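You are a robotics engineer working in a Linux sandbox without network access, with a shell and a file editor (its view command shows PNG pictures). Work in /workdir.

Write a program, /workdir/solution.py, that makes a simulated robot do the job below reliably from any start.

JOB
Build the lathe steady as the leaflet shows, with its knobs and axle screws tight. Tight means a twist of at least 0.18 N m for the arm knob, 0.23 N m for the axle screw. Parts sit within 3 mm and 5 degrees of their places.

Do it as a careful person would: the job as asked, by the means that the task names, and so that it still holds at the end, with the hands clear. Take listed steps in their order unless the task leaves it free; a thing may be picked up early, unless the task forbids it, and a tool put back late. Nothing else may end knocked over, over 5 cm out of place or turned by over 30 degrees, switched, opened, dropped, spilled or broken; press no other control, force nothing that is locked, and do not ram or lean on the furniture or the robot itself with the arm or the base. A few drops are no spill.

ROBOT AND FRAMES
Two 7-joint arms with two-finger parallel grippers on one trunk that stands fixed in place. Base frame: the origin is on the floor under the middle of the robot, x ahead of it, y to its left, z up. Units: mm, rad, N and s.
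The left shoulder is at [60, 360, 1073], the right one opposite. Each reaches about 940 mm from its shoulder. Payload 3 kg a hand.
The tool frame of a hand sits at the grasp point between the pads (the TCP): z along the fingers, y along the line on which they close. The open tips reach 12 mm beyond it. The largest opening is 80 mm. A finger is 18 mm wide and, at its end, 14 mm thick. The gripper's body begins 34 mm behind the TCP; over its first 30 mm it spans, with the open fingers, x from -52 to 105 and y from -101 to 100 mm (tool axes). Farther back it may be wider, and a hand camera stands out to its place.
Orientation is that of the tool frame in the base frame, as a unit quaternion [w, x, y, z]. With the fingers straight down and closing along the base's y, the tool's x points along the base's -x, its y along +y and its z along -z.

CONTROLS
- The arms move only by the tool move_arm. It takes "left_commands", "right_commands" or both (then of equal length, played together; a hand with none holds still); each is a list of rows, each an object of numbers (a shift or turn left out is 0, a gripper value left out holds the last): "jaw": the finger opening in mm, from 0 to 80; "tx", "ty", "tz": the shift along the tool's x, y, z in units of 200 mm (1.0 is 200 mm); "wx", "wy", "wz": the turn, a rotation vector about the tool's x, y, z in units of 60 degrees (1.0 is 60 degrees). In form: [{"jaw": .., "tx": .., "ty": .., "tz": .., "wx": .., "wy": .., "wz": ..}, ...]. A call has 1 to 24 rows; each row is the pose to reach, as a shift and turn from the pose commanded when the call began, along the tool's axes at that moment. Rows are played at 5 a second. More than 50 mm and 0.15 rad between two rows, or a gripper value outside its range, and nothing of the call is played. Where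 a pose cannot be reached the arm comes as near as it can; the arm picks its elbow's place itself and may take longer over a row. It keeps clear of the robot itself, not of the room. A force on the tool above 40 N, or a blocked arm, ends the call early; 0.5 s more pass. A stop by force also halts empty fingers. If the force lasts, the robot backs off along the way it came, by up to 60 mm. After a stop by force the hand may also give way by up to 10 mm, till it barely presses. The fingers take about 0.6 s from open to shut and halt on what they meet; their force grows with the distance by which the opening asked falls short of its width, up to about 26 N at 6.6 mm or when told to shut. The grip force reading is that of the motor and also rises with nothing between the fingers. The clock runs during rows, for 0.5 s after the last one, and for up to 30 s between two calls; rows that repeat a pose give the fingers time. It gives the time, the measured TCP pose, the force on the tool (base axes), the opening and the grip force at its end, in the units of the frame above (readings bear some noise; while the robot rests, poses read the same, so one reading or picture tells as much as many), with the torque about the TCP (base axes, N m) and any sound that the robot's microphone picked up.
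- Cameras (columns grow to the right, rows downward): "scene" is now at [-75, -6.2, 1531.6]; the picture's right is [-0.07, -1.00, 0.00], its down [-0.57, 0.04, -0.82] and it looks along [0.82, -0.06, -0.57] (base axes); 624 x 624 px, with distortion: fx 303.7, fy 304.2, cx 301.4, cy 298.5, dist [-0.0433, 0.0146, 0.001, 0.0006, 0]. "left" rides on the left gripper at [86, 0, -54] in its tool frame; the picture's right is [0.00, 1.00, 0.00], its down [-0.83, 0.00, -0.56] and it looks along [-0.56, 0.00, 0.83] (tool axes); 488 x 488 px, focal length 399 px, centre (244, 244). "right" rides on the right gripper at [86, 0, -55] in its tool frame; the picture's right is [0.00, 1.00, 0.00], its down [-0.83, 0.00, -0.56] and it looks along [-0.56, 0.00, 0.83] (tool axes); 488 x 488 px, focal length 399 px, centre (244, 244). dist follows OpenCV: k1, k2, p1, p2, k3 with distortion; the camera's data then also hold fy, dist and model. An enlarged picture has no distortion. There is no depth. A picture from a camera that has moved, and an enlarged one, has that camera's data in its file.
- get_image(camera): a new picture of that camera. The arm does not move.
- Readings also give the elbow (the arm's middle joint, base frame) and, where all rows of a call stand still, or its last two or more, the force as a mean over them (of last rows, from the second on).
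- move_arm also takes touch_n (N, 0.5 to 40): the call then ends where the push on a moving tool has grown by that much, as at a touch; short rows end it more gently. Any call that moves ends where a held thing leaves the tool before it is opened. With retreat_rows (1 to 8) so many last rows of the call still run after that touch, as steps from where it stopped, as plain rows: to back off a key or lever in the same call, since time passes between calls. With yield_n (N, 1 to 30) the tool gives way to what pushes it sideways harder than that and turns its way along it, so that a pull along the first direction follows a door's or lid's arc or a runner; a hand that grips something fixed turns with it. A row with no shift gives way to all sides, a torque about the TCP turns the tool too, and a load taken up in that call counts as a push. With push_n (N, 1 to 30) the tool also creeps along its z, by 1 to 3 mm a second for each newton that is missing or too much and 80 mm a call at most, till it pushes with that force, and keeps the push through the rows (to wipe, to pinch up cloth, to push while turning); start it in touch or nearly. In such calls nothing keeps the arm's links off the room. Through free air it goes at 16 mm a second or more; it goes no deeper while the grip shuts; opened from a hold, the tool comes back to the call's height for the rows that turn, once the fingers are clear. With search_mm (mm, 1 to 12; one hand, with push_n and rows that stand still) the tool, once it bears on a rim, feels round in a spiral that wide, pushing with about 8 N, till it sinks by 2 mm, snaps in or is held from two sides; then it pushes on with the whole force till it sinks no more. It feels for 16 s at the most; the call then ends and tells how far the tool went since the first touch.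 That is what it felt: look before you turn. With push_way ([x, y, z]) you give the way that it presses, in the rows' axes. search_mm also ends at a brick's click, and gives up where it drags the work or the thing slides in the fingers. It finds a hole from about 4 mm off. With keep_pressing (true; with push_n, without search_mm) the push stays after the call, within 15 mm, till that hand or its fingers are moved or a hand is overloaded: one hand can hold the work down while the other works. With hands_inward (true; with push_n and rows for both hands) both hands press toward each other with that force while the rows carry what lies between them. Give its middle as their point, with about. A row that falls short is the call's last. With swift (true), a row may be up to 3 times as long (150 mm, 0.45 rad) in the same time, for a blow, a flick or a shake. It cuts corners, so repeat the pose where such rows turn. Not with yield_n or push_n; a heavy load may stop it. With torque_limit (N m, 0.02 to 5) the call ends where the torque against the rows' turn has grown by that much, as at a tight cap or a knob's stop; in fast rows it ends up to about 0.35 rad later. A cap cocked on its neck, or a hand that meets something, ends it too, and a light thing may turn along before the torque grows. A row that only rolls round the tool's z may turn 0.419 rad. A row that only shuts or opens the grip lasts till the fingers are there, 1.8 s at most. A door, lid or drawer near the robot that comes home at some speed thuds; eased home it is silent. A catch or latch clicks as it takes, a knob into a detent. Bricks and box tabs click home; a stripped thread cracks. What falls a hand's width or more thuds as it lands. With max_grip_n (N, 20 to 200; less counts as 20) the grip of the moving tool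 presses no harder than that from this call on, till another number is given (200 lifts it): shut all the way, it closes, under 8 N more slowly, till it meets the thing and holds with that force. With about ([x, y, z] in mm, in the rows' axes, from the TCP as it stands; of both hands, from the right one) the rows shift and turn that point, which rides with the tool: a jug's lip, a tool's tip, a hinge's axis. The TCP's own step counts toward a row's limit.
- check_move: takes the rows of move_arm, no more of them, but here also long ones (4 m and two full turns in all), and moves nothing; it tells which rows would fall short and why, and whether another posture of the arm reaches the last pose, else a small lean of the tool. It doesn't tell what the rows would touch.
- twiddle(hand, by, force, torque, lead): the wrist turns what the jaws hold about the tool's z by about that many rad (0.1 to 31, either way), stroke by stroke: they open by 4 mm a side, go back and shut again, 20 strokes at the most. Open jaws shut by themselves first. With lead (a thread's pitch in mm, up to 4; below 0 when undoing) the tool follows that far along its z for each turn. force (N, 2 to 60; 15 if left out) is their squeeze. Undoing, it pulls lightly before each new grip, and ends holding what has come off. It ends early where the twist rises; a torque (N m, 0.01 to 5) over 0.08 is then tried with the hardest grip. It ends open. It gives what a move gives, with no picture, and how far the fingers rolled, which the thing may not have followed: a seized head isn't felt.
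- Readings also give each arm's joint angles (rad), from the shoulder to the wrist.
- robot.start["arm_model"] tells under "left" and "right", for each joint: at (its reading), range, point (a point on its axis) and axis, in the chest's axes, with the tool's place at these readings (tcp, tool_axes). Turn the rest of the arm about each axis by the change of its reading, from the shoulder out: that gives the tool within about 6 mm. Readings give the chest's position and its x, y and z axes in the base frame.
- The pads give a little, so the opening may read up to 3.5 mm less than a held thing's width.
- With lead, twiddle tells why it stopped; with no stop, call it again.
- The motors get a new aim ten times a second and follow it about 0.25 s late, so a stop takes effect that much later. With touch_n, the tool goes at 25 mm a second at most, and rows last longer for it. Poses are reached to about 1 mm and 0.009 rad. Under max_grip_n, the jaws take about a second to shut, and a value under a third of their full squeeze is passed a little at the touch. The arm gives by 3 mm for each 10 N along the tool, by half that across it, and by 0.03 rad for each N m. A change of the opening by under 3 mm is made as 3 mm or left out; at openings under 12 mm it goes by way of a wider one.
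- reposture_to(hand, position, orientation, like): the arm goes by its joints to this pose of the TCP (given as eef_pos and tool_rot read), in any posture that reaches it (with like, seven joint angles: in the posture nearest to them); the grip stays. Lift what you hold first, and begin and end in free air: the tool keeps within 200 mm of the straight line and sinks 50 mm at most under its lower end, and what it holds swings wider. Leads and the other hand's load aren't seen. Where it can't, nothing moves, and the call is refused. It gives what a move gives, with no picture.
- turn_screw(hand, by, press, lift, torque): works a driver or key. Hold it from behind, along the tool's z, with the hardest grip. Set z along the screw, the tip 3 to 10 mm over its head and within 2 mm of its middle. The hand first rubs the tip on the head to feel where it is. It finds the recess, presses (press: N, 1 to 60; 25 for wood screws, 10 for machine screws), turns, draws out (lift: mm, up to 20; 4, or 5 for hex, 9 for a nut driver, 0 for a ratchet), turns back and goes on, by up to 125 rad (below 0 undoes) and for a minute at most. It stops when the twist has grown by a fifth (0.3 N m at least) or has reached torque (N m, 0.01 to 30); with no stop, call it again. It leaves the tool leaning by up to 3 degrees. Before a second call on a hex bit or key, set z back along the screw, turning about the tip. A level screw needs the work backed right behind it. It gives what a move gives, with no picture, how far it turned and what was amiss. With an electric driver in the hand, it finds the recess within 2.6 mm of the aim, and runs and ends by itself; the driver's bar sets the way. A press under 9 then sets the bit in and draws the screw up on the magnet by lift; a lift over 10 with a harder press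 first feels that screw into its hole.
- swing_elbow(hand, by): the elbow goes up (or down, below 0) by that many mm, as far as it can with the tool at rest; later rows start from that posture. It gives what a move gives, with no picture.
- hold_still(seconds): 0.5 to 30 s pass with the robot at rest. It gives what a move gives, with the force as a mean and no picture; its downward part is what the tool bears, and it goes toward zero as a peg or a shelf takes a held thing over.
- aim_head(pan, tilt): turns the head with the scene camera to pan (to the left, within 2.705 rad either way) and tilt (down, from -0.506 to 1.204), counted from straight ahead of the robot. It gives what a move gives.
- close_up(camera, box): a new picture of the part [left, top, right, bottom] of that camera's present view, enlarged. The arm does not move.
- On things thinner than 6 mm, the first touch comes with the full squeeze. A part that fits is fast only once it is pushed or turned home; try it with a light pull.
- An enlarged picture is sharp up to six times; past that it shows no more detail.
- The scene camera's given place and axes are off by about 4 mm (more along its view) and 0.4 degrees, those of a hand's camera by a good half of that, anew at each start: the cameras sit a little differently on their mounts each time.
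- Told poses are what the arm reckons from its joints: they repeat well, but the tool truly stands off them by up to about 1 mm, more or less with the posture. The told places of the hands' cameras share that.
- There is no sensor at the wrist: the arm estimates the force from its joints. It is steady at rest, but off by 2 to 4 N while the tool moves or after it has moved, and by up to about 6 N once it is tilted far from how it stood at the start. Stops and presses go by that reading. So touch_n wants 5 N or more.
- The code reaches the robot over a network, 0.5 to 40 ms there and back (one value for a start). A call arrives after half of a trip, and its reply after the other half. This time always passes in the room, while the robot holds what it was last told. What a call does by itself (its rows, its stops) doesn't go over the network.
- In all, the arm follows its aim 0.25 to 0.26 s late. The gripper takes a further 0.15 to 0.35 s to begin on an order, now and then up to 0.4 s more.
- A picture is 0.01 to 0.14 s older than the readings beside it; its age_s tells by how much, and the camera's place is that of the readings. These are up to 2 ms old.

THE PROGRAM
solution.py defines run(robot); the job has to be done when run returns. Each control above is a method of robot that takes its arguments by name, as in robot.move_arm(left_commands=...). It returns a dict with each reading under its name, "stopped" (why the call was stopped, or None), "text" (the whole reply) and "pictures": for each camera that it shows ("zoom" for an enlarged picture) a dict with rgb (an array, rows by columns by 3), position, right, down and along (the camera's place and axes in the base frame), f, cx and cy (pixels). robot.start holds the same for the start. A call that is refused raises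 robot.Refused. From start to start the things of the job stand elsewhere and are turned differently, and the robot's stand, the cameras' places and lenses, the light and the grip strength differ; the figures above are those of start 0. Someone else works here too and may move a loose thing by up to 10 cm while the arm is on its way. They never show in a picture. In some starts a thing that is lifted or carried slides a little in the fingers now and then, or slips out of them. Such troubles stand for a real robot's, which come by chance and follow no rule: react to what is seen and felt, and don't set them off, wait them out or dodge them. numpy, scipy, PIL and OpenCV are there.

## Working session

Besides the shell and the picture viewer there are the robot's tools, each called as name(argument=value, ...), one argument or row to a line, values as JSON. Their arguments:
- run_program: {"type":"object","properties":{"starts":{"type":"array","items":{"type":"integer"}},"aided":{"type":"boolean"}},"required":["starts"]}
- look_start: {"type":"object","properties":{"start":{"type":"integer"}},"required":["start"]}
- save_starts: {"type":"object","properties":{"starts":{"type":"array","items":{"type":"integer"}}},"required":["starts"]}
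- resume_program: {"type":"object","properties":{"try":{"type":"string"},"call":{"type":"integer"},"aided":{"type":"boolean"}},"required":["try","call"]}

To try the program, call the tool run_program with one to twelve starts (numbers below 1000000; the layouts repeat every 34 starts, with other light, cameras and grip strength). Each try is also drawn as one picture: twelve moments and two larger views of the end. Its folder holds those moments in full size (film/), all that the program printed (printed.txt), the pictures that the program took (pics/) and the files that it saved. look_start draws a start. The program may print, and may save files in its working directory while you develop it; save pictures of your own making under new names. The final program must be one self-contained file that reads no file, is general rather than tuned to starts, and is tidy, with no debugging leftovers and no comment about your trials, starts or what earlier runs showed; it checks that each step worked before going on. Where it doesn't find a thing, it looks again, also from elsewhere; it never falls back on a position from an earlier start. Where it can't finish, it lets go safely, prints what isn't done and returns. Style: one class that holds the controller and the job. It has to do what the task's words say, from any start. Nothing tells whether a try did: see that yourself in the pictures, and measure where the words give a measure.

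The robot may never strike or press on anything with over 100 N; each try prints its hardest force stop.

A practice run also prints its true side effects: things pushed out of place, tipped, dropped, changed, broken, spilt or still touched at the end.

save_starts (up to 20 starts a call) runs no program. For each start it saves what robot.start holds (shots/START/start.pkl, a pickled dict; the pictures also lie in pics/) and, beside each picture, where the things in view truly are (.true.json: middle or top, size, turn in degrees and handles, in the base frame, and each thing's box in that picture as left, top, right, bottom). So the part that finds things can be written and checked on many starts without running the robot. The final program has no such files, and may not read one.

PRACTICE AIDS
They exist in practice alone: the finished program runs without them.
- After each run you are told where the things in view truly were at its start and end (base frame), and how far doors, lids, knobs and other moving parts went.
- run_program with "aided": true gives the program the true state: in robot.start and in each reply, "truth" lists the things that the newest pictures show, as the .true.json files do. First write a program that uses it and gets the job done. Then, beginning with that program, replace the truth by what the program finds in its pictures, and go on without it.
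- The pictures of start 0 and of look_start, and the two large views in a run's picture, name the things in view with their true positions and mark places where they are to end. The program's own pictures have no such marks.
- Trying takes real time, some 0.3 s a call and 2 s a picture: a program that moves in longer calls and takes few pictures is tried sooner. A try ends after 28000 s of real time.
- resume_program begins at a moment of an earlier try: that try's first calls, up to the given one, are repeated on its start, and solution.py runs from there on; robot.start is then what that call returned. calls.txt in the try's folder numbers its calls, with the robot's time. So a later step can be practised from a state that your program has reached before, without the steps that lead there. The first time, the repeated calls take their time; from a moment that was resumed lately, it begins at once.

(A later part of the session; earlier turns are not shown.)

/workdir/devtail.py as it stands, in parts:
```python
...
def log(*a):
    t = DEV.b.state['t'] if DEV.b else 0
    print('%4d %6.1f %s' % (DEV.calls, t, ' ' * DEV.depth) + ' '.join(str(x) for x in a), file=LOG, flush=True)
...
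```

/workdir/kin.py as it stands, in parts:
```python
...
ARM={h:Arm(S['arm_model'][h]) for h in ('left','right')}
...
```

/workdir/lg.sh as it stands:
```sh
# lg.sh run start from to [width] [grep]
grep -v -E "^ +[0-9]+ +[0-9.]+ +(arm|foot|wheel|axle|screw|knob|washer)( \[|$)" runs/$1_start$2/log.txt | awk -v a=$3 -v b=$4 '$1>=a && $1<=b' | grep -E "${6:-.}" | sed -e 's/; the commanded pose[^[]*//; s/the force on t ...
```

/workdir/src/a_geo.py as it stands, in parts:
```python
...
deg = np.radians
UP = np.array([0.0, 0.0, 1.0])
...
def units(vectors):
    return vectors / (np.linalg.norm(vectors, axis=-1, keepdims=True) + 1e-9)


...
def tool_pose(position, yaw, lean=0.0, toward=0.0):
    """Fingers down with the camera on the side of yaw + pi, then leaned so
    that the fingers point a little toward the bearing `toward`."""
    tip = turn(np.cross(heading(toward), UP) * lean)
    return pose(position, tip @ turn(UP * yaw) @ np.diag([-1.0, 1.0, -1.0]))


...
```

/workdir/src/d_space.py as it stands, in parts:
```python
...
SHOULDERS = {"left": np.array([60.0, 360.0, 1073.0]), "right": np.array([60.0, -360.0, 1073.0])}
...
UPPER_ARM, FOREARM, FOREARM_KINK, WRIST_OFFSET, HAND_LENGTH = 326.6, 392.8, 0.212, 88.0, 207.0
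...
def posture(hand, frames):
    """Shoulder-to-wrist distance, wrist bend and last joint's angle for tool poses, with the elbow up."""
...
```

View /workdir/pics/m.png

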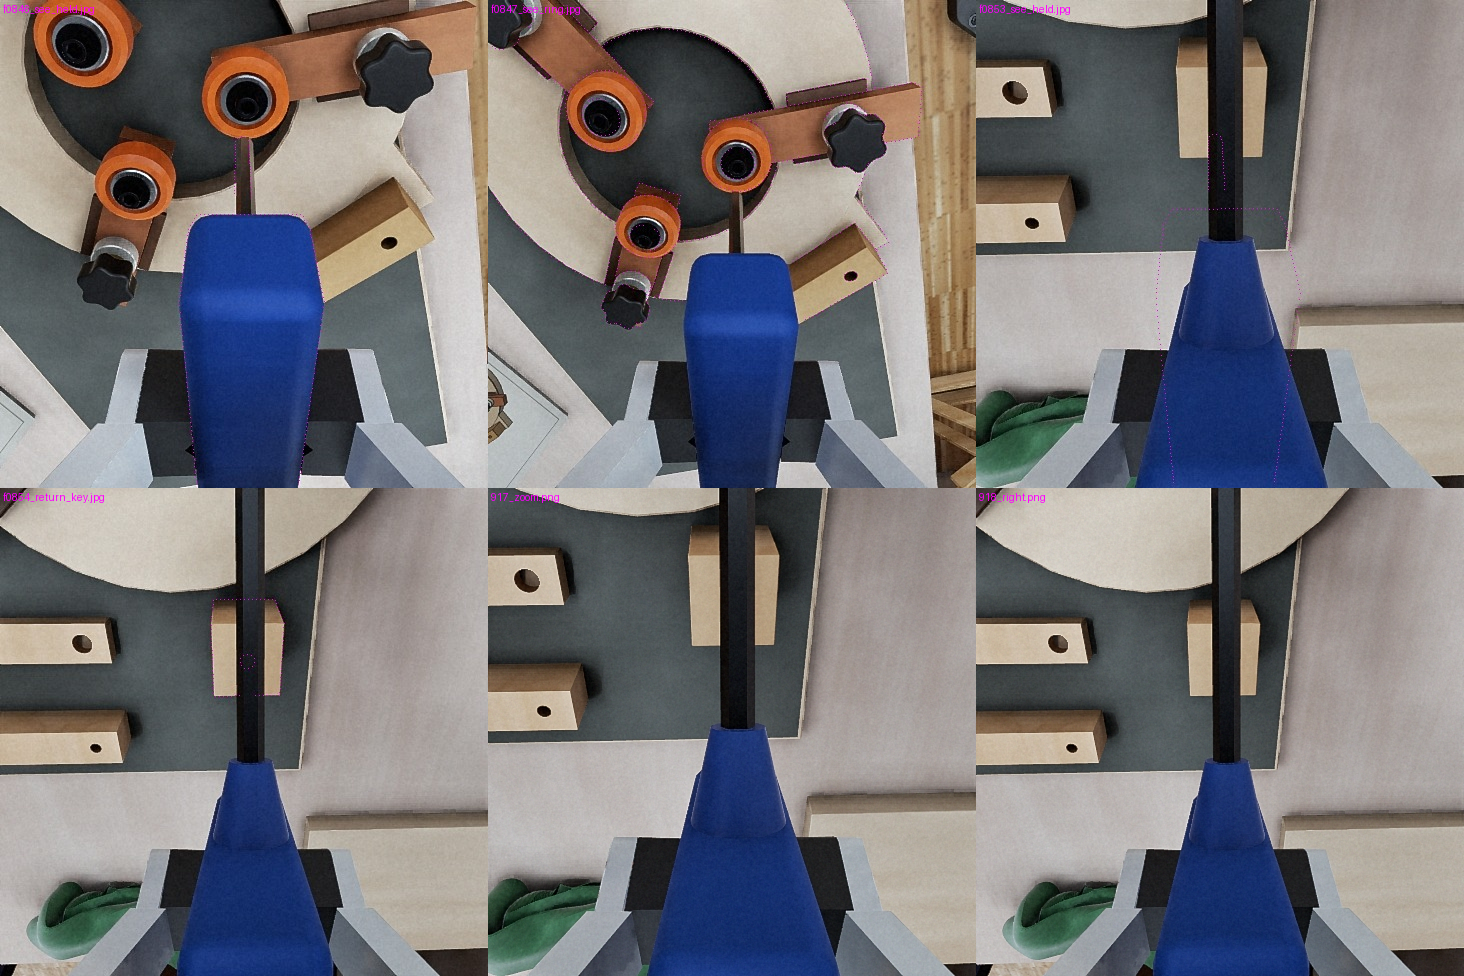

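```bash
cd /workdir; for s in 12 14 15 16; do echo == $s; grep -E '^ *[0-9]+ +[0-9.]+ +(>add|>tighten|>get_b|>return|>regroup|>slide|>centre|!!|REFUSED|END)' runs/025_start$s/log.txt | awk '{printf "%s@%d:%s%s ", $1, $2, $3, ($3=="!!" ? $4 : $4)} END {print ""}' | sed 's/>//g'; done
```

```text
== 12
0@0:get_bearings 48@69:addfoot 48@69:slide_ring[719.6 60@125:slide_ring[719.6 86@170:addarm 102@202:addarm 119@234:addarm 167@322:!!mount 167@322:regroup 195@360:addarm 212@392:addwasher 230@418:addwasher 247@445:addwasher 277@494:addknob 294@518:tighten_knob1 347@632:addknob 364@659:tighten_knob2 416@769:addknob 448@828:tighten_knob0 505@952:addaxle 522@978:addaxle 540@1005:addaxle 575@1061:addwheel 591@1088:addwheel 608@1118:addwheel 624@1146:addscrew 656@1200:addscrew 661@1212:!!pick 661@1212:regroup 687@1248:addscrew 721@1318:addscrew 763@1395:tighten_screw0 780@1491:!!tighten_screw 780@1491:regroup 780@1491:tighten_screw0 783@1506:!!tighten_screw 783@1506:regroup 783@1506:tighten_screw0 786@1522:!!tighten_screw 786@1522:regroup 786@1522:tighten_screw0 789@1537:!!tighten_screw 789@1537:regroup 789@1537:tighten_screw0 792@1553:!!tighten_screw 792@1553:regroup 792@1553:tighten_screw0 795@1569:!!tighten_screw 795@1569:regroup 795@1569:return_key 806@1604:ENDundone 
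== 14
0@0:get_bearings 48@69:addfoot 65@127:slide_ring[720.5 76@145:slide_ring[720.5 102@189:addarm 119@223:addarm 135@252:addarm 167@309:addwasher 184@335:addwasher 202@365:addwasher 219@390:addknob 236@417:tighten_knob1 294@540:addknob 311@568:tighten_knob2 370@690:addknob 402@747:tighten_knob0 460@872:addaxle 479@909:addaxle 540@1017:addaxle 593@1103:addwheel 609@1141:addwheel 625@1180:addwheel 660@1243:addscrew 696@1308:addscrew 727@1366:addscrew 766@1425:tighten_screw0 795@1663:tighten_screw1 823@1911:tighten_screw2 851@2145:return_key 862@2165:ENDundone 
== 15
0@0:get_bearings 48@71:addfoot 65@131:slide_ring[719.9 75@150:slide_ring[719.9 102@195:addarm 118@226:addarm 136@261:addarm 171@326:addwasher 190@357:addwasher 223@410:addwasher 254@462:addknob 271@487:tighten_knob1 330@619:addknob 361@673:tighten_knob2 414@791:addknob 416@798:!!pick 416@798:regroup 436@823:addknob 471@897:tighten_knob0 522@1013:addaxle 540@1043:addaxle 544@1057:!!pick 544@1057:regroup 548@1071:REFUSEDmove_arm 548@1071:!!regroup 548@1071:regroup 550@1073:!!regroup 550@1073:regroup 552@1074:!!regroup 552@1074:regroup 554@1076:!!regroup 554@1076:regroup 556@1078:!!regroup 559@1081:!!wind_up 559@1081:ENDundone 
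== 16
0@0:get_bearings 48@69:addfoot 48@69:slide_ring[719.9 60@123:slide_ring[719.9 87@169:addarm 111@215:addarm 127@245:addarm 162@307:addwasher 179@334:addwasher 195@357:addwasher 200@369:!!pick 200@369:regroup 224@391:addwasher 257@450:addknob 275@483:tighten_knob1 334@618:addknob 366@671:tighten_knob2 420@798:addknob 452@852:tighten_knob0 515@990:addaxle 534@1027:addaxle 552@1055:addaxle 590@1122:addwheel 606@1151:addwheel 622@1179:addwheel 638@1213:addscrew 663@1267:addscrew 693@1334:addscrew 735@1414:tighten_screw0 771@1679:tighten_screw1 774@1682:!!tighten_screw 774@1682:regroup 774@1682:tighten_screw1 777@1699:!!tighten_screw 777@1699:regroup 777@1699:tighten_screw1 780@1715:!!tighten_screw 780@1715:regroup 780@1715:tighten_screw1 783@1730:!!tighten_screw 783@1730:regroup 783@1730:tighten_screw1 786@1746:!!tighten_screw 786@1746:regroup 786@1746:tighten_screw1 789@1764:!!tighten_screw 789@1764:regroup 789@1764:return_key 801@1802:ENDundone 
```

```bash
cd /workdir; ./lg.sh 025 15 440 620 250 | grep -v "fit seat_in" | head -90
```

```text
 441 845.2 seen knob [825.5 212.2 748.7] tilt0.0>107 yaw74.9 m0.82 d [-0.27 0.43 -0. ]
 444 850.2 lower left off [0.25 0.42 0.05] rot 0.4 F [0.4, 1.1, 0.2] str 672
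 445 851.6 shut 27.0
 446 853.7 <pick True 
 448 857.7 fit see_held d [ 0.57 -0.01 -0.32] r [-0. -0.1 0.1] match 0.81/103
 451 862.9 lower left off [ 0.6 -0.27 -0.25] rot 0.4 F [0.3, -0.1, -1.6] str 542
 453 866.4 <plan PLAN idx 0 cost 2.4 | knob [614.8 143.9 748.7] tilt0.3>72 yaw-60.3 m0.88 | pick right [614.9 144. 767.7] yaw119 lean0>-107 g(0, 0)[ 0. 0. 19.] open44 | put right [ 761.3 -140.7 806.8] yaw54 lean0>-145 g(0, 0)[ 0. 0. 19.] open44 
 456 873.6 seen knob [615.1 143.6 748.7] tilt0.0>-47 yaw-60.3 m0.83 d [ 0.24 -0.4 -0.04]
 459 878.6 lower right off [ 0.52 -0.5 0.2 ] rot 0.2 F [0.7, 1.9, -0.5] str 668
 460 880.4 shut 27.0
 461 882.5 <pick True 
 461 882.5 >mount 0
 463 886.1 fit see_held d [-0.23 -0.09 -0.51] r [-0. -0.2 -0.1] match 0.79/117
 464 886.1 fit see_ring d [-0.01 0.65 0.02] r -0.2 match 0.83/562 of 
 467 891.3 lower right off [ 0.08 -0.33 0.26] rot 0.3 F [-0.3, -2.2, 1.0] str 649
 467 891.3 <insert True 
 468 893.5 * {'push_n': 5} [ 761.2 -138.9 812.4] yaw-81 lean0>-104 F [-2.5, 2.3, 5.9] Tz 0.07 w 27.0 None 
 471 897.5 fit see_ring d [ 0.32 0.42 -0.01] r 0.2 match 0.79/465 of 79 79 41
 471 897.5 fit see_seated d [-0.23 -0.06 -0.54] r 43.3 match 0.95/98 of 36 34 26 22 94 94
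 471 897.5 >tighten_knob 0
 473 904.0 fit see_ring d [-0.62 -0.25 0.03] r 0.3 match 0.87/643 of 
 473 904.0 fit see_seated d [-0.24 -0.11 -0.16] r -0.4 match 0.93/98 of 92 92 22 18 31 21
 476 910.0 lower right off [-0.24 -0.53 0.24] rot 0.3 F [0.6, 1.3, -1.2] str 649
 477 911.8 shut 27.0
 482 919.9 shut 27.0
 487 928.8 shut 27.0
 492 938.2 shut 27.0
 497 947.2 shut 27.0
 502 956.2 shut 27.0
 507 967.1 shut 27.0
 512 976.1 shut 27.0
 517 986.2 shut 27.0
 518 990.5 * {'torque_limit': 0.18} [ 761.5 -140.1 807.2] yaw-73 lean0>-126 F [-0.5, 1.4, 0.5] Tz 0.09 w 27.0 row 17: the torque grew by the amount asked
 519 1010.0 * twiddle {'by': 0.8, 'torque': 0.3, 'lead': 1.0} [ 761.8 -140.7 807.1] yaw-32 lean0>-151 F [-0.3, 1.3, -1.2] Tz 0.11 w 42.2 the twist at the wrist rose to the torque asked for ['fingers rolled: 0.279', 'strokes: 2']
 522 1013.5 fit see_ring d [0.72 0.16 0.01] r -0.9 match 0.76/511 of 76 46 74
 522 1013.5 fit see_seated d [ 0.03 0.29 -0.31] r 33.2 match 0.88/97 of 21 21 44 45 88 88
 522 1013.5 >add axle
 522 1013.5 <plan PLAN idx 0 cost 3.1 | axle [ 742.5 -435.7 748.7] tilt0.0>118 yaw-3.3 m0.85 | pick right [ 742.5 -435.7 775.7] yaw86 lean0>-61 g(0, 0)[ 0. 0. 27.] open28 | put right [735.2 -83.8 799.9] yaw39 lean0>-144 g(0, 0)[ 0. 0. 27.] open28 
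 524 1020.7 seen axle [ 742.4 -435.2 748.7] tilt0.0>74 yaw1.7 m0.90 d [-0.06 0.55 0.01]
 527 1025.9 lower right off [-0.5 -0.22 -0.51] rot 0.2 F [-0.7, 0.9, -1.4] str 605
 528 1027.3 shut 11.0
 529 1029.4 <pick True 
 529 1029.4 >mount 0
 533 1033.9 fit see_held d [-0.11 0.02 -1.09] r [ 0. -0.1 0. ] match 0.80/96
 534 1033.9 fit see_ring d [-0.11 -0.97 0.02] r 0.5 match 0.74/822 of 74 51 40
 537 1040.0 lower right off [ 0.2 -0.08 0.63] rot 0.5 F [-0.6, 0.1, 0.6] str 645
 537 1040.0 <insert True 
 540 1043.5 fit see_ring d [-0.19 0.24 0.02] r -0.0 match 0.73/959 of 72 48 44
 540 1043.5 fit see_seated d [0.26 0.01 0.03] r -1.7 match 0.91/83 of 
 540 1043.5 >add axle
 540 1043.5 <plan PLAN idx None cost 10.8 | axle [ 586.7 -362.4 750.3] tilt99.0>-179 yaw-6.3 m0.90 | pick right [ 558.3 -362.9 752.9] yaw0 lean72>0 g(-27, 0)[ 7. 0. 27.6] open28 | put right [ 670.6 -300.7 777.1] yaw45 lean27>-135 g(-27, 0)[ 7. 0. 27.
 544 1057.8 !! pick RuntimeError('the right hand did not get where it was sent (out of reach)')
 544 1057.8 >regroup
 546 1061.1 * swing_elbow {'by': 300} [ 587.3 -315.9 922.9] yaw-30 lean59>0 F [-0.6, -0.5, -0.3] Tz 0.06 w 27.7 None ['right hand out of reach, approached as far as the arm can: row 1']
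 548 1071.3 REFUSED row 1 steps farther than a row can; nothing moved
 548 1071.3 !! regroup Refused('row 1 steps farther than a row can; nothing moved')
 548 1071.3 >regroup
 549 1072.2 * swing_elbow {'by': 300} [ 544.9 -365.8 980.5] yaw10 lean30>0 F [0.5, 0.3, -0.7] Tz -0.01 w 27.7 None ['right hand out of reach, approached as far as the arm can: row 1']
 550 1073.2 !! regroup RuntimeError('the right hand did not get where it was sent (out of reach)')
 550 1073.2 >regroup
 551 1074.0 * swing_elbow {'by': 300} [ 543.8 -366.7 981.7] yaw11 lean30>0 F [-1.2, 0.1, 0.0] Tz 0.06 w 27.7 None ['right hand out of reach, approached as far as the arm can: row 1']
 552 1074.8 !! regroup RuntimeError('the right hand did not get where it was sent (out of reach)')
 552 1074.8 >regroup
 553 1075.7 * swing_elbow {'by': 300} [ 544.1 -365.6 981.7] yaw11 lean30>0 F [-1.1, 0.5, 0.2] Tz 0.06 w 27.7 None ['right hand out of reach, approached as far as the arm can: row 1']
 554 1076.4 !! regroup RuntimeError('the right hand did not get where it was sent (out of reach)')
 554 1076.4 >regroup
 555 1077.3 * swing_elbow {'by': 300} [ 544. -364.6 981.6] yaw11 lean30>0 F [-0.7, 0.9, 0.1] Tz 0.02 w 27.7 None ['right hand out of reach, approached as far as the arm can: row 1']
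 556 1078.1 !! regroup RuntimeError('the right hand did not get where it was sent (out of reach)')
 556 1078.1 >wind_up
 558 1080.1 * swing_elbow {'by': 300} [ 544.2 -363.7 982.4] yaw11 lean30>0 F [-1.6, 0.7, -0.2] Tz 0.03 w 27.7 None ['right hand out of reach, approached as far as the arm can: row 1']
 559 1081.4 !! wind_up RuntimeError('the right hand did not get where it was sent (out of reach)')
 559 1081.4 END undone ['axle 2 is not mounted', 'axle 3 is not mounted', 'wheel 1 is not mounted', 'wheel 2 is not mounted', 'wheel 3 is not mounted', 'screw 1 is not mounted', 'screw 2 is not mounted', 'screw 3 is not mounted'] real 1800 cpu 86
```

```bash
cd /workdir; cat kin.py; sed -n 1,200p mock.py
```

```text
import numpy as np, pickle
from scipy.spatial.transform import Rotation as Rot
S=pickle.load(open('/workdir/shots/0/start.pkl','rb'))
CH=np.array([0,0,1072.9])
def rot(a,t):
    K=np.array([[0,-a[2],a[1]],[a[2],0,-a[0]],[-a[1],a[0],0]]); return np.eye(3)+np.sin(t)*K+(1-np.cos(t))*K@K
class Arm:
    def __init__(s,m):
        s.at=np.array(m['at']); s.rng=np.array(m['range']); s.pt=np.array(m['point'])+CH; s.ax=np.array(m['axis']); s.ax/=np.linalg.norm(s.ax,axis=1)[:,None]
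        s.tcp=np.array(m['tcp'])+CH; s.R=np.array(m['tool_axes']).T
    def fk(s,q):
        R=np.eye(3); t=np.zeros(3); P=[];A=[]
        for i in range(7):
            P.append(R@s.pt[i]+t); A.append(R@s.ax[i])
            Ri=rot(s.ax[i],q[i]-s.at[i]); t=t+R@(s.pt[i]-Ri@s.pt[i]); R=R@Ri
        return R@s.tcp+t,R@s.R,np.array(P),np.array(A)
    def ik(s,p,R,q0,n=80):
        q=np.array(q0,float)
        for _ in range(n):
            x,Rx,P,A=s.fk(q)
            e=np.r_[(p-x)/300,Rot.from_matrix(R@Rx.T).as_rotvec()]
            if np.abs(e).max()<1e-3: return q,True
            J=np.vstack([np.cross(A,x-P).T/300,A.T])
            dq=J.T@np.linalg.solve(J@J.T+1e-3*np.eye(6),e)
            dq*=min(1,0.4/np.abs(dq).max())
            q=np.clip(q+dq,s.rng[:,0]+0.03,s.rng[:,1]-0.03)
        return q,False
ARM={h:Arm(S['arm_model'][h]) for h in ('left','right')}
DOWN=np.diag([-1.,1,-1])
def ori(yaw=0,pitch=0):
    return Rot.from_euler('z',yaw,degrees=True).as_matrix()@Rot.from_euler('y',pitch,degrees=True).as_matrix()@DOWN
if __name__=='__main__':
    for h in ARM:
        a=ARM[h]
        print(h,a.fk(np.zeros(7))[:3])
    for h in ARM:
      a=ARM[h]
      for z in (760,900,1000):
        print(h,'z',z,'max x for y')
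        out=[]
        for y in range(-600,601,100):
            best=0
            q=a.at.copy()
            for x in range(500,1000,10):
                ang=np.degrees(np.arctan2(y-(360 if h=='left' else -360),x-60))
                q2,ok=a.ik(np.array([x,y,z]),ori(ang),q)
                if ok: best=x;q=q2
            out.append((y,best))
        print(out)
"""offline mock: python3 mock.py N [tail]"""
import sys,os,glob,pickle
N=sys.argv[1]; os.makedirs(f'/tmp/mock{N}',exist_ok=True); os.chdir(f'/tmp/mock{N}'); os.system('rm -f *.jpg *.pkl')
for f in sorted(glob.glob('/workdir/src/[a-g]_*.py'))+['/workdir/devtail.py']+sys.argv[2:]: exec(compile(open(f).read(),f,'exec'))
M0=pose([86,0,-54.5],np.array([[0,1,0],[-.8274,0,-.5616],[-.5616,0,.8274]]).T)
COL=dict(board=[(108,116,116),(228,205,180),(228,205,180)],ring=[(238,222,205),(135,98,85),(190,190,190)],arm=[(232,165,135)],foot=[(228,200,140)],washer=[(240,240,240)],knob=[(190,160,80),(45,45,50)],axle=[(200,170,70)],wheel=[(235,130,65)],screw=[(15,15,15)],key=[(30,30,30),(60,110,200)])
def pad_edges(shot,mount): return []
class Robot:
    class Refused(Exception): pass
    def __init__(s,S):
        s.board=S.board; s.ring=S.ring; s.key=S.key; s.things=[*S.things,S.key]; s.t=0; s.rng=np.random.default_rng(0)
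        s.T={'left':tool_pose([585,112,1073],0),'right':tool_pose([526,-287,994],0)}; s.jaw={h:80. for h in HANDS}; s.held={h:None for h in HANDS}; s.on={}
        s.bench=bench_heights(s.board); s.start=s.reply(); s.start['pictures']={h:s.render(h) for h in HANDS}
    def reply(s,stopped=None,**k):
        r=dict(t=s.t,stopped=stopped,text='',**k)
        for h in HANDS:
            r[h+'_eef_pos']=s.T[h][:3,3].round(1).tolist(); r[h+'_tool_rot']=np.roll(Rotation.from_matrix(s.T[h][:3,:3]).as_quat(),1).round(4).tolist()
            r[h+'_gripper_width']=s.jaw[h]; r[h+'_joint angles']=[0]*6+[float(posture(h,s.T[h])[2])]; r[h+'_wrist_force']=[0,0,0]
        return r
    def render(s,h,box=None):
        box=box or [0,0,488,488]; k=488/(box[2]-box[0]); assert 0<=box[0]<box[2]<=488 and 0<=box[1]<box[3]<=488,box
        c=Bag(frame=s.T[h]@M0,f=399*k*2,centre=(244-np.array(box[:2]))*k*2-.5); im=np.full((976,976,3),(226,216,214),np.uint8); items=[]
        for t in [Bag(kind='board',pose=s.board),s.ring,*s.things]:
            for part,col in zip(MODELS[t.kind].layers,COL[t.kind]):
                for so in part.solids:
                    P=apply(t.pose,so.cloud); items.append((P[:,2].max()-(14 if t.kind=='ring' and so.half[0]<5 else 0),P,col))
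                    if t.kind=='ring' and so.half[0]<5: Q=P.copy(); Q[:,2]=np.maximum(Q[:,2],Q[:,2].max()-6); items.append((P[:,2].max(),Q,col))
                top=max(i[0] for i in items[-len(part.solids):])
                for P,n in part.marks:
                    P=apply(t.pose,P)
                    if (c.frame[:3,3]-P[0])@(t.pose[:3,:3]@n)>0: items.append((top+.01,P,COL['board'][0] if t.kind=='ring' else (40,35,30)))
        for b in finger_blocks(s.jaw[h]-1): items.append((1e4,apply(s.T[h],b.cloud),(128,128,128)))
        for _,P,col in sorted(items,key=lambda i:i[0]):
            if ((P-c.frame[:3,3])@c.frame[:3,2]).min()<5:
                if P[:,2].max()>s.board[2,3]+1: continue
                G=np.stack(np.meshgrid(np.linspace(0,1,41),np.linspace(0,1,41)),-1).reshape(-1,2); P=P[0]+G[:,:1]*(P[1]-P[0])+G[:,1:]*(P[3]-P[0]); P=P[((P-c.frame[:3,3])@c.frame[:3,2])>30]
                if not len(P): continue
            u=project(c,P)
            if np.abs(u).max()>2900:
                H=u[hull(u)].astype(np.float32); a,u=cv2.intersectConvexConvex(H,np.float32([[-50,-50],[1030,-50],[1030,1030],[-50,1030]]))
                if u is None: continue
                u=u[:,0]
            paint(im,u,col)
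        im=cv2.resize(im,(488,488),interpolation=cv2.INTER_AREA); im=np.clip(im+s.rng.normal(0,1.5,im.shape),0,255).astype(np.uint8); F=c.frame
        return dict(rgb=im,position=F[:3,3],right=F[:3,0],down=F[:3,1],along=F[:3,2],f=399*k,cx=(244-box[0])*k,cy=(244-box[1])*k)
    def get_image(s,camera): return s.reply(pictures={camera:s.render(camera)})
    def close_up(s,camera,box): return s.reply(pictures={'zoom':s.render(camera,box)})
    def swing_elbow(s,hand,by): return s.reply()
    def twiddle(s,hand,**k): s.t+=15; s.drop(hand); s.jaw[hand]=35.; return s.reply('the twist at the wrist rose to the torque asked for')
    def turn_screw(s,hand,**k):
        tip=s.key.pose[:3,3]; t=min([t for t in s.things if t.kind=='screw'],key=lambda t:np.linalg.norm(apply(t.pose,UP*42)-tip)); log('MOCK tip',tip-apply(t.pose,UP*42))
        d=min(2.,t.pose[2,3]-s.ring.pose[2,3]-18.5); t.pose=shifted(t.pose,-UP*d); s.on[id(t)]=(t,inverse(s.ring.pose)@t.pose); s.t+=55
        return s.reply('the twist has grown' if d<2 else None,turned=d*6.28)
    def seats(s,kind): return [s.ring.pose@seat_of(kind,i,{}) for i in range(COUNTS[kind])]
    def drop(s,h):
        if not s.held[h]: return
        t=s.held[h][0]; s.held[h]=None
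        if t.kind in('ring','key'): log('MOCK drop',t.kind,desc(t.pose)); return
        for F in s.seats(t.kind):
            e=(t.pose-F)[:3,3]
            if np.hypot(*e[:2])<3 and e[2]<HOLDS[t.kind].entry:
                if t.kind!='knob': log('MOCK seat',t.kind,e,'tilt %.1f'%np.degrees(tilt_of(t.pose)))
                t.pose=shifted(nearest_twin(t.kind,F,t.pose) if t.kind!='knob' else level_pose(F[:3,3],bearing(t.pose[:3,0])),UP*(max(0,e[2]) if t.kind=='knob' else THREAD_START.get(t.kind,0))); s.on[id(t)]=(t,inverse(s.ring.pose)@t.pose); return
        F=t.pose; t.pose=lowered(t.kind,levelled(t.kind,F),terrain(s.bench)); log('MOCK rest',t.kind,'fall %.1f'%(F-t.pose)[2,3],'tilt %.1f'%np.degrees(tilt_of(F)))
    def move_arm(s,left_commands=None,right_commands=None,**k):
        h,rows=('left',left_commands) if left_commands else ('right',right_commands); assert 0<len(rows)<=24
        import json; json.dumps([rows,k]); A=last=s.T[h]; frames=[]
        for r in rows:
            F=A@pose([200*r.get(a,0) for a in ROW_KEYS[:3]],turn([deg(60)*r.get(a,0) for a in ROW_KEYS[3:]])); D=inverse(last)@F; w=turn_vector(D[:3,:3])
            if np.linalg.norm(D[:3,3])>50 or np.linalg.norm(w)>(.419 if np.hypot(*w[:2])<1e-6 else .15) or not 0<=r.get('jaw',0)<=80: raise s.Refused('row too long %s %s'%(D[:3,3],w))
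            frames.append(F); last=F
        busy=[x[0] for x in s.held.values() if x]; busy+=[u for u,_ in s.on.values()] if any(b is s.ring for b in busy) else []; H=build_up(s.bench,solids_of([t for t in [s.ring,*s.things] if not any(t is b for b in busy)])); hit=0; stop=None
        for r,F in zip(rows,frames):
            s.t+=.2; st,bend,q=posture(h,F)
            if st>716 or abs(q-posture(h,s.T[h])[2])>3 or abs(q-ROLL_MIDDLE)>ROLL_RANGE: log('MOCK UNREACHABLE',tdesc(F),st,q)
            step=(F-s.T[h])[:3,3]; s.T[h]=F
            if s.jaw[h]==0 and abs(step[2])<.3 and 0<np.linalg.norm(step)<5:
                for t in s.things:
                    if headroom(build_up(np.zeros(MAP_SIZE,np.float32),solids_of([t])),F,fingers(0,0))<-1: t.pose=shifted(t.pose,step*[1,1,0]); t.pose=lowered(t.kind,t.pose,terrain(s.bench)); log('MOCK pushed',t.kind,centre_of(t))
                continue
            if s.held[h]:
                t,G=s.held[h]; t.pose=F@G
                if t.kind=='ring':
                    for u,Q in s.on.values(): u.pose=t.pose@Q
                if t.kind=='knob' and 'torque_limit' in k and t.pose[2,3]<s.ring.pose[2,3]+39.05: stop='the torque grew'; break
            if r.get('jaw',1)>0 and 'jaw' in r: s.drop(h); s.jaw[h]=r['jaw']
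            elif 'jaw' in r and s.jaw[h]==0: pass
            elif 'jaw' in r and not s.held[h]:
                w=s.jaw[h]/2; s.jaw[h]=0.
                for t in [*s.things,s.ring]:
                    P=apply(inverse(F)@t.pose,MODELS[t.kind].skin); P=P[(np.abs(P[:,0])<9)&(P[:,2]<12)&(P[:,2]>-6)&(np.abs(P[:,1])<w)]
                    if len(P) and np.ptp(P[:,1])>2:
                        G=inverse(F)@t.pose
                        if t.kind!='ring': G[1,3]-=(P[:,1].max()+P[:,1].min())/2
                        s.held[h]=(t,G); s.jaw[h]=(58 if t.kind=='ring' else round(np.ptp(P[:,1]),1))-1; s.on.pop(id(t),0); break
                continue
            if r.get('jaw',1)==0: continue
            m=headroom(H,F,np.vstack([HAND,fingers(s.jaw[h]+2,s.jaw[h]+2)]))
            if m<-.3 and not s.held[h] and r.get('jaw',0): continue
            hit=min(hit,m)
        if hit<-.3: log('MOCK COLLISION %.1f'%hit,tdesc(s.T[h]))
        s.t+=.5; return s.reply(stop)
run(Robot(pickle.load(open(f'/workdir/pics/scene{N}.pkl','rb'))))
```

```bash
cd /workdir; ./lg.sh 025 12 119 212 250 | grep -v "fit seat_in" | head -70; echo; ./lg.sh 025 12 656 690 330 | head -20;  echo; ./lg.sh 025 16 195 230 330 | head -14; echo; ./lg.sh 025 15 414 440 330 | head -12
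```

```text
 119 234.5 fit see_ring d [-0. -0.14 0. ] r -0.3 match 0.94/637 of 
 119 234.5 fit see_seated d [-0.03 0.04 0.02] r -0.1 match 0.97/315 of 97 64 78
 119 234.5 >add arm
 119 234.5 <plan PLAN idx None cost 7.6 | arm [634.4 275.6 748.9] tilt0.4>-43 yaw-90.2 m0.93 | pick left [634.5 272.6 763.9] yaw-90 lean18>90 g(-18, 0)[ 2.9 0. 15. ] open44 | put left [634.8 167.1 765.8] yaw-90 lean18>89 g(-18, 0)[ 2.9 0. 15. ] open4
 120 237.2 * swing_elbow {'by': 300} [632.4 -43.5 838.5] yaw176 lean0>-1 F [2.4, -0.9, 0.1] Tz 0.01 w 44.0 None ['left hand out of reach, approached as far as the arm can: row 1']
 122 240.9 seen arm [634.7 275.3 748.8] tilt0.0>98 yaw-90.1 m1.00 d [ 0.2 -0.21 -0.14]
 125 246.0 lower left off [-0.64 -0.4 0.2 ] rot 0.6 F [3.0, -0.6, 2.1] str 523
 126 247.3 shut 27.0
 127 249.4 <pick True 
 129 250.9 fit see_held d [0.32 0.01 0.11] r [ 0.1 -0.1 -0.1] match 0.94/358
 132 255.9 lower left off [ 0.1 -0.17 -0.09] rot 0.3 F [2.2, -0.8, 3.1] str 555
 134 259.1 <plan PLAN idx 0 cost 4.6 | arm [634.8 169.9 748.9] tilt0.3>-13 yaw-90.1 m0.93 | pick right [634.9 153.9 765.6] yaw89 lean0>166 g(0, 180)[16. 0. 16.7] open44 | put right [ 766. -141.9 783.5] yaw116 lean0>9 g(0, 180)[16. 0. 16.7] open44 
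 137 266.6 seen arm [635.4 169.3 748.8] tilt0.0>154 yaw-90.2 m0.98 d [ 0.5 -0.58 -0.15]
 140 271.6 lower right off [ 0.18 0.17 -0.86] rot 0.5 F [-2.0, 1.4, 0.7] str 690
 141 273.0 shut 27.0
 142 275.1 <pick True 
 142 275.1 >mount 0
 145 278.3 fit see_held d [-0.35 -0.07 -0.77] r [0. 0. 0.2] match 0.96/241
 146 278.3 fit see_ring d [ 0.55 0.3 -0. ] r 0.1 match 0.83/441 of 
 149 287.3 lower right off [0.1 0.09 3.71] rot 0.4 F [-3.7, -1.5, 5.7] str 657
 150 289.6 * {'push_n': 8} [ 767.2 -142.1 786.4] yaw117 lean0>58 F [-4.5, -1.4, 7.3] Tz 0.0 w 27.0 None 
 150 289.6 <insert False 
 153 293.2 fit see_held d [ 0.38 -0. 1.4 ] r [-0. 2.4 -0. ] match 0.96/244
 154 293.2 fit see_ring d [-0.25 0.25 -0. ] r -0.0 match 0.81/466 of 
 157 302.7 * {'touch_n': 8.0} [ 766.9 -141.3 787.6] yaw116 lean2>114 F [0.3, 0.0, 0.8] Tz 0.08 w 27.0 row 22: TOUCH
 157 302.7 lower right off [0.12 0.67 4.2 ] rot 0.1 F [0.3, 0.0, 0.8] str 658
 158 305.0 * {'push_n': 8} [ 767.1 -141.6 787.3] yaw117 lean2>110 F [-3.4, -0.7, 7.7] Tz 0.05 w 27.0 None 
 158 305.0 <insert False 
 161 308.5 fit see_held d [0.04 0.02 0.05] r [ 0. 0.1 -0. ] match 0.96/243
 162 308.5 fit see_ring d [ 0.26 -0.12 -0. ] r 0.0 match 0.81/478 of 
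 165 317.7 * {'touch_n': 8.0} [ 767.1 -141.5 787.2] yaw116 lean2>113 F [-0.2, 0.1, 0.3] Tz 0.2 w 27.0 row 22: TOUCH
 165 317.7 lower right off [-0. 0.6 3.78] rot 0.3 F [-0.2, 0.1, 0.3] str 658
 166 320.0 * {'push_n': 8} [ 767.2 -141.6 787.1] yaw116 lean2>108 F [-3.0, -1.6, 7.5] Tz 0.17 w 27.0 None 
 166 320.0 <insert False 
 167 322.1 !! mount RuntimeError('the arm would not go on its seat')
 167 322.1 >regroup
 170 326.8 fit see_held d [0.15 0.05 0.06] r [-0. 0.2 -0. ] match 0.95/242
 173 331.6 lower right off [ 0.36 -0.13 -0.11] rot 0.2 F [-0.3, -0.2, -0.1] str 683
 195 360.8 fit regroup d [-1.27 0.27 -0. ] r [ 0. 0. -0.1] match 0.90/4040
 195 360.8 stock: ring [719.6 -48.9 748.8] tilt0.0>-88 yaw-63.6 key [ 864.4 -339.5 751.3] tilt1.9>-133 yaw90.1 missing {}
 195 360.8 >add arm
 195 360.8 <plan PLAN idx 0 cost 11.7 | arm [634. 170.2 749.6] tilt3.5>-9 yaw-90.5 m0.93 | pick right [634.9 154. 766.1] yaw89 lean3>170 g(0, 180)[16. 0. 16.7] open44 | put right [ 765.4 -141.2 783.5] yaw116 lean0>91 g(0, 180)[16. 0. 16.7] open44 
 197 368.2 seen arm [635.5 168.7 748.8] tilt0.0>-151 yaw-90.3 m0.98 d [ 1.13 -1.4 -0.85]
 200 373.3 lower right off [0.41 0.58 0.24] rot 0.1 F [-0.1, 0.2, 0.8] str 690
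 201 374.6 shut 27.0
 202 376.7 <pick True 
 202 376.7 >mount 0
 205 379.9 fit see_held d [-0.46 -0.09 -0.95] r [-0. -0.4 0.2] match 0.96/240
 206 379.9 fit see_ring d [ 1.18 -0.28 -0. ] r 0.1 match 0.81/450 of 
 209 389.1 lower right off [-0.52 -0.27 0.36] rot 0.3 F [0.2, 0.9, 3.8] str 656
 209 389.1 <insert True 
 212 392.5 fit see_ring d [-0.07 -0.33 0.03] r -0.3 match 0.84/738 of 
 212 392.5 fit see_seated d [-0.03 -0.05 0.03] r -0.0 match 0.96/285 of 95 74 69
 212 392.5 >add washer
 212 392.5 <plan PLAN idx 0 cost 3.4 | washer [600.1 91.8 748.8] tilt0.0>95 yaw-3.4 m0.95 | pick right [600.1 91.8 762.3] yaw116 lean0>53 g(0, 0)[ 0. 0. 13.5] open42 | put right [ 766.7 -142.8 792.3] yaw41 lean0>104 g(0, 0)[ 0. 0. 13.5] open42 

 656 1200.9 fit see_ring d [-0.17 -0.39 0.01] r 0.2 match 0.88/993 of 
 656 1200.9 fit seat_in d [0.13 0.34 0. ] r [-0. 0. -0.] match 0.93/138
 656 1200.9 fit see_seated d [ 0.09 0.2 -0.66] r 2.2 match 1.00/47 of 
 656 1200.9 >add screw
 656 1200.9 <plan PLAN idx None cost 14.7 | screw [ 740.5 -445.8 751.5] tilt80.0>152 yaw101.4 m0.74 | pick right [ 731.1 -440.9 763. ] yaw-27 lean9>152 g(-90, 0)[ 9.5 0. 12.5] open10 | put right [ 698.5 -496.4 757.1] yaw59 lean10>-120 g(-90, 0)[ 9.5 0. 12.5] open21 
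 658 1207.2 seen screw [ 740.7 -445.7 751.5] tilt80.0>152 yaw120.0 m0.82 d [0.23 0.13 0.05]
 661 1212.2 lower right off [ 0.51 -1.01 1.53] rot 0.6 F [-2.1, -1.9, 5.0] str 629
 661 1212.2 !! pick RuntimeError('the hand was stopped on its way down to the screw')
 661 1212.2 >regroup
 687 1248.1 fit regroup d [-0.69 0.66 -0. ] r [-0. 0. -0.1] match 0.80/4261
 687 1248.1 stock: ring [715.9 -50. 748.8] tilt0.0>-11 yaw-66.1 key [ 864.4 -339.5 751.3] tilt1.9>-133 yaw90.1 missing {}
 687 1248.1 >add screw
 687 1248.1 <plan PLAN idx None cost 15.7 | screw [ 741.2 -446.1 751.5] tilt80.0>152 yaw123.1 m0.73 | pick right [ 727.4 -440.1 764.2] yaw151 lean6>71 g(81, 0)[-9.9 0. 17. ] open10 | put right [ 688.6 -502.2 758.2] yaw-30 lean1>-30 g(81, 0)[-9.9 0. 17. ] open21 
 689 1265.0 seen screw [ 742.2 -446.3 752.1] tilt81.2>152 yaw115.5 m0.67 d [ 0.89 -0.21 0.09]

 195 357.0 fit see_ring d [ 0.29 -0.3 -0. ] r -0.1 match 0.74/699 of 73 40 39
 195 357.0 fit seat_in d [-0.01 0.01 0. ] r [ 0. -0. -0.] match 0.81/218
 195 357.0 fit see_seated d [ 0.04 -0.08 0.01] r 0.6 match 0.89/92 of 
 195 357.0 >add washer
 195 357.0 <plan PLAN idx None cost 8.9 | washer [593.9 291.3 746.9] tilt27.8>-179 yaw-133.1 m0.93 | pick left [584. 291.3 756.3] yaw-179 lean54>0 g(-27, 0)[ 4.3 0. 13. ] open42 | put left [636. 149.7 765.6] yaw75 lean27>-105 g(-27, 0)[ 4.3 0. 13. ] open42 
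 197 364.4 seen washer [593.5 291.4 746.6] tilt27.7>179 yaw-132.9 m0.81 d [-0.4 0.08 -0.23]
 200 369.2 lower left off [ 0.66 -2.01 14.59] rot 1.2 F [-1.4, -1.3, 3.2] str 429
 200 369.2 !! pick RuntimeError('the hand was stopped on its way down to the washer')
 200 369.2 >regroup
 202 372.5 * swing_elbow {'by': 300} [584.6 289.2 825.9] yaw-179 lean54>0 F [-1.3, -1.3, 3.1] Tz 0.06 w 42.2 None ['left hand out of reach, approached as far as the arm can: row 1']
 224 391.8 fit regroup d [-0.37 0.99 -0. ] r [-0. 0. 0.] match 0.83/4486
 224 391.8 stock: ring [720.1 -51.4 749.7] tilt0.0>6 yaw-64.4 key [ 865.2 -338.7 752.2] tilt2.2>-137 yaw90.0 missing {}
 224 391.8 >add washer
 224 391.8 <plan PLAN idx None cost 9.8 | washer [593.3 291.2 746.7] tilt27.5>-179 yaw-133.2 m0.92 | pick right [586.6 291.2 757. ] yaw0 lean36>0 g(9, 0)[-1.2 0. 12.2] open42 | put right [634. 146.4 764.9] yaw-45 lean9>-45 g(9, 0)[-1.2 0. 12.2] open42 

 414 791.3 fit see_ring d [-0.7 -0.07 0.02] r -0.5 match 0.78/560 of 78 38 51
 414 791.3 fit seat_in d [-0.39 -0.04 -0. ] r [0. 0. 0.] match 0.63/262
 414 791.3 fit see_seated d [-0.34 0.04 -0.61] r 33.7 match 0.94/94 of 27 21 34 38 94 94
 414 791.3 >add knob
 414 791.3 <plan PLAN idx None cost 10.2 | knob [900. 184.1 748.7] tilt0.0>92 yaw53.8 m0.93 | pick left [898.5 184.3 767.3] yaw-6 lean27>-6 g(27, 0)[-1.6 0. 18.6] open44 | put left [635.2 145.9 768.1] yaw-90 lean27>-90 g(27, 0)[-1.6 0. 18.6] open44 
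 416 798.8 seen knob [894.1 184.5 747.4] tilt4.8>47 yaw52.9 m0.00 d [-5.37 1.09 -1.34]
 416 798.8 !! pick RuntimeError('the knob is not where it was')
 416 798.8 >regroup
 436 823.4 fit regroup d [-0.31 -0.62 0. ] r [-0. 0. 0.1] match 0.82/4520
 436 823.4 stock: ring [717.4 -46.5 748.8] tilt0.0>34 yaw-65.0 key [ 865.9 -339.8 751.6] tilt2.0>-137 yaw90.3 missing {}
 436 823.4 >add knob
 436 823.4 <plan PLAN idx None cost 5.0 | knob [825.8 211.8 748.7] tilt0.0>116 yaw75.0 m0.88 | pick left [825.2 211.6 767.7] yaw-164 lean9>15 g(-9, 0)[ 0.5 0. 19. ] open44 | put left [614.5 143.8 768.5] yaw-60 lean9>119 g(-9, 0)[ 0.5 0. 19. ] open44 
```

```bash
cd /workdir; cat > an1.py <<'E'
import re,glob,numpy as np
for f in sorted(glob.glob('/workdir/src/[a-d]_*.py')): exec(open(f).read())
def q5(hand,frames):
    axis = frames[..., :3, 2]
    back = frames[..., :3, 3] - HAND_LENGTH * axis - SHOULDERS[hand]
    forearm = units(back * [1, 1, 0])
    for _ in range(4):
        offset = units(forearm - (forearm * axis).sum(-1, keepdims=True) * axis)
        wrist = back - WRIST_OFFSET * offset
        stretch = np.linalg.norm(wrist, axis=-1, keepdims=True)
        corner = np.arccos(np.clip((stretch ** 2 + FOREARM ** 2 - UPPER_ARM ** 2) / (2 * stretch * FOREARM), -1, 1))
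        pitch = np.arcsin(wrist[..., 2:] / stretch) - corner - FOREARM_KINK
        forearm = np.cos(pitch) * units(wrist * [1, 1, 0]) + np.sin(pitch) * UP
    n=units(np.cross(UP,wrist)); h=units(np.cross(forearm,axis))
    return np.degrees(np.arccos((n*h).sum(-1)))
if __name__=='__main__':
  for s in (12,14,15,16):
    for l in open(f'runs/025_start{s}/log.txt'):
        if '<plan' in l and 'PUSH' not in l:
            for w,h,p,yaw,lean,to in re.findall(r'(pick|put) (left|right) \[([^\]]*)\] yaw(-?\d+) lean(\d+)>(-?\d+)',l):
                if int(lean)>30:
                    F=tool_pose([float(x) for x in p.split()],deg(int(yaw)),deg(int(lean)),deg(int(to))); st,b,r=posture(h,F)
                    print(s,l.split()[0],l.split('|')[1].split()[0],w,h,F[:3,3].round(),'lean',lean,to,'str %d bend %d roll %.1f q5 %d'%(st,np.degrees(b),r,q5(h,F)))
E
python3 an1.py; python3 -c "
import kin,numpy as np
print(kin.ARM['right'].rng, kin.ARM['left'].rng)"
```

```text
12 540 axle pick right [ 822. -302.  776.] lean 54 -55 str 652 bend 49 roll -0.9 q5 77
12 540 axle put right [ 718. -299.  776.] lean 54 -45 str 556 bend 43 roll -0.6 q5 96
12 639 screw put right [731. -97. 819.] lean 53 68 str 591 bend 38 roll 0.8 q5 91
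12 702 screw put right [733. -12. 819.] lean 62 -21 str 621 bend 46 roll -0.8 q5 95
12 705 screw put right [733. -12. 818.] lean 62 -21 str 621 bend 46 roll -0.8 q5 95
12 744 screw put right [672. -53. 818.] lean 62 68 str 553 bend 44 roll 0.6 q5 110
12 746 screw put right [672. -54. 818.] lean 62 68 str 552 bend 44 roll 0.6 q5 110
14 48 washer pick left [588.  34. 759.] lean 55 0 str 516 bend 37 roll -0.4 q5 127
14 135 arm pick left [627. 362. 762.] lean 34 -98 str 534 bend 49 roll 0.6 q5 45
14 495 axle pick right [ 604. -486.  754.] lean 62 29 str 467 bend 53 roll -2.9 q5 119
14 495 axle put right [ 670. -487.  767.] lean 36 120 str 641 bend 74 roll 0.5 q5 23
14 504 axle pick right [ 604. -492.  756.] lean 35 44 str 492 bend 30 roll 0.7 q5 81
14 504 axle put right [ 606. -535.  766.] lean 62 29 str 481 bend 53 roll -2.8 q5 111
14 556 axle pick right [ 603. -487.  754.] lean 62 29 str 467 bend 53 roll -2.9 q5 119
14 556 axle put right [ 670. -487.  767.] lean 36 120 str 641 bend 74 roll 0.5 q5 23
14 625 wheel pick right [ 763. -304.  766.] lean 36 57 str 598 bend 31 roll 1.1 q5 66
14 625 wheel put right [ 726. -278.  769.] lean 36 -120 str 680 bend 80 roll -0.6 q5 25
14 677 screw put right [732. -99. 819.] lean 62 68 str 588 bend 46 roll 0.7 q5 100
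14 710 screw put right [734. -16. 818.] lean 62 -21 str 620 bend 46 roll -0.8 q5 96
14 741 screw put right [672. -40. 819.] lean 53 -66 str 653 bend 75 roll -0.8 q5 52
15 540 axle pick right [ 558. -363.  753.] lean 72 0 str 371 bend 72 roll -3.1 q5 179
16 195 washer pick left [584. 291. 756.] lean 54 0 str 431 bend 39 roll -0.0 q5 168
16 224 washer pick right [587. 291. 757.] lean 36 0 str 707 bend 42 roll 1.5 q5 45
16 638 screw put right [735. -98. 819.] lean 53 82 str 610 bend 49 roll -2.2 q5 76
16 677 screw put right [738. -14. 819.] lean 62 -22 str 624 bend 47 roll -0.8 q5 94
16 710 screw put right [675. -36. 820.] lean 53 -67 str 660 bend 77 roll -0.8 q5 51
[[-2.86234  2.86234]
 [-1.72788  1.72788]
 [-2.86234  2.86234]
 [ 0.10472  3.03687]
 [-2.86234  2.86234]
 [-0.57596  3.12414]
 [-3.64774  2.07694]] [[-2.86234  2.86234]
 [-1.72788  1.72788]
 [-2.86234  2.86234]
 [ 0.10472  3.03687]
 [-2.86234  2.86234]
 [-0.57596  3.12414]
 [-3.64774  2.07694]]
```

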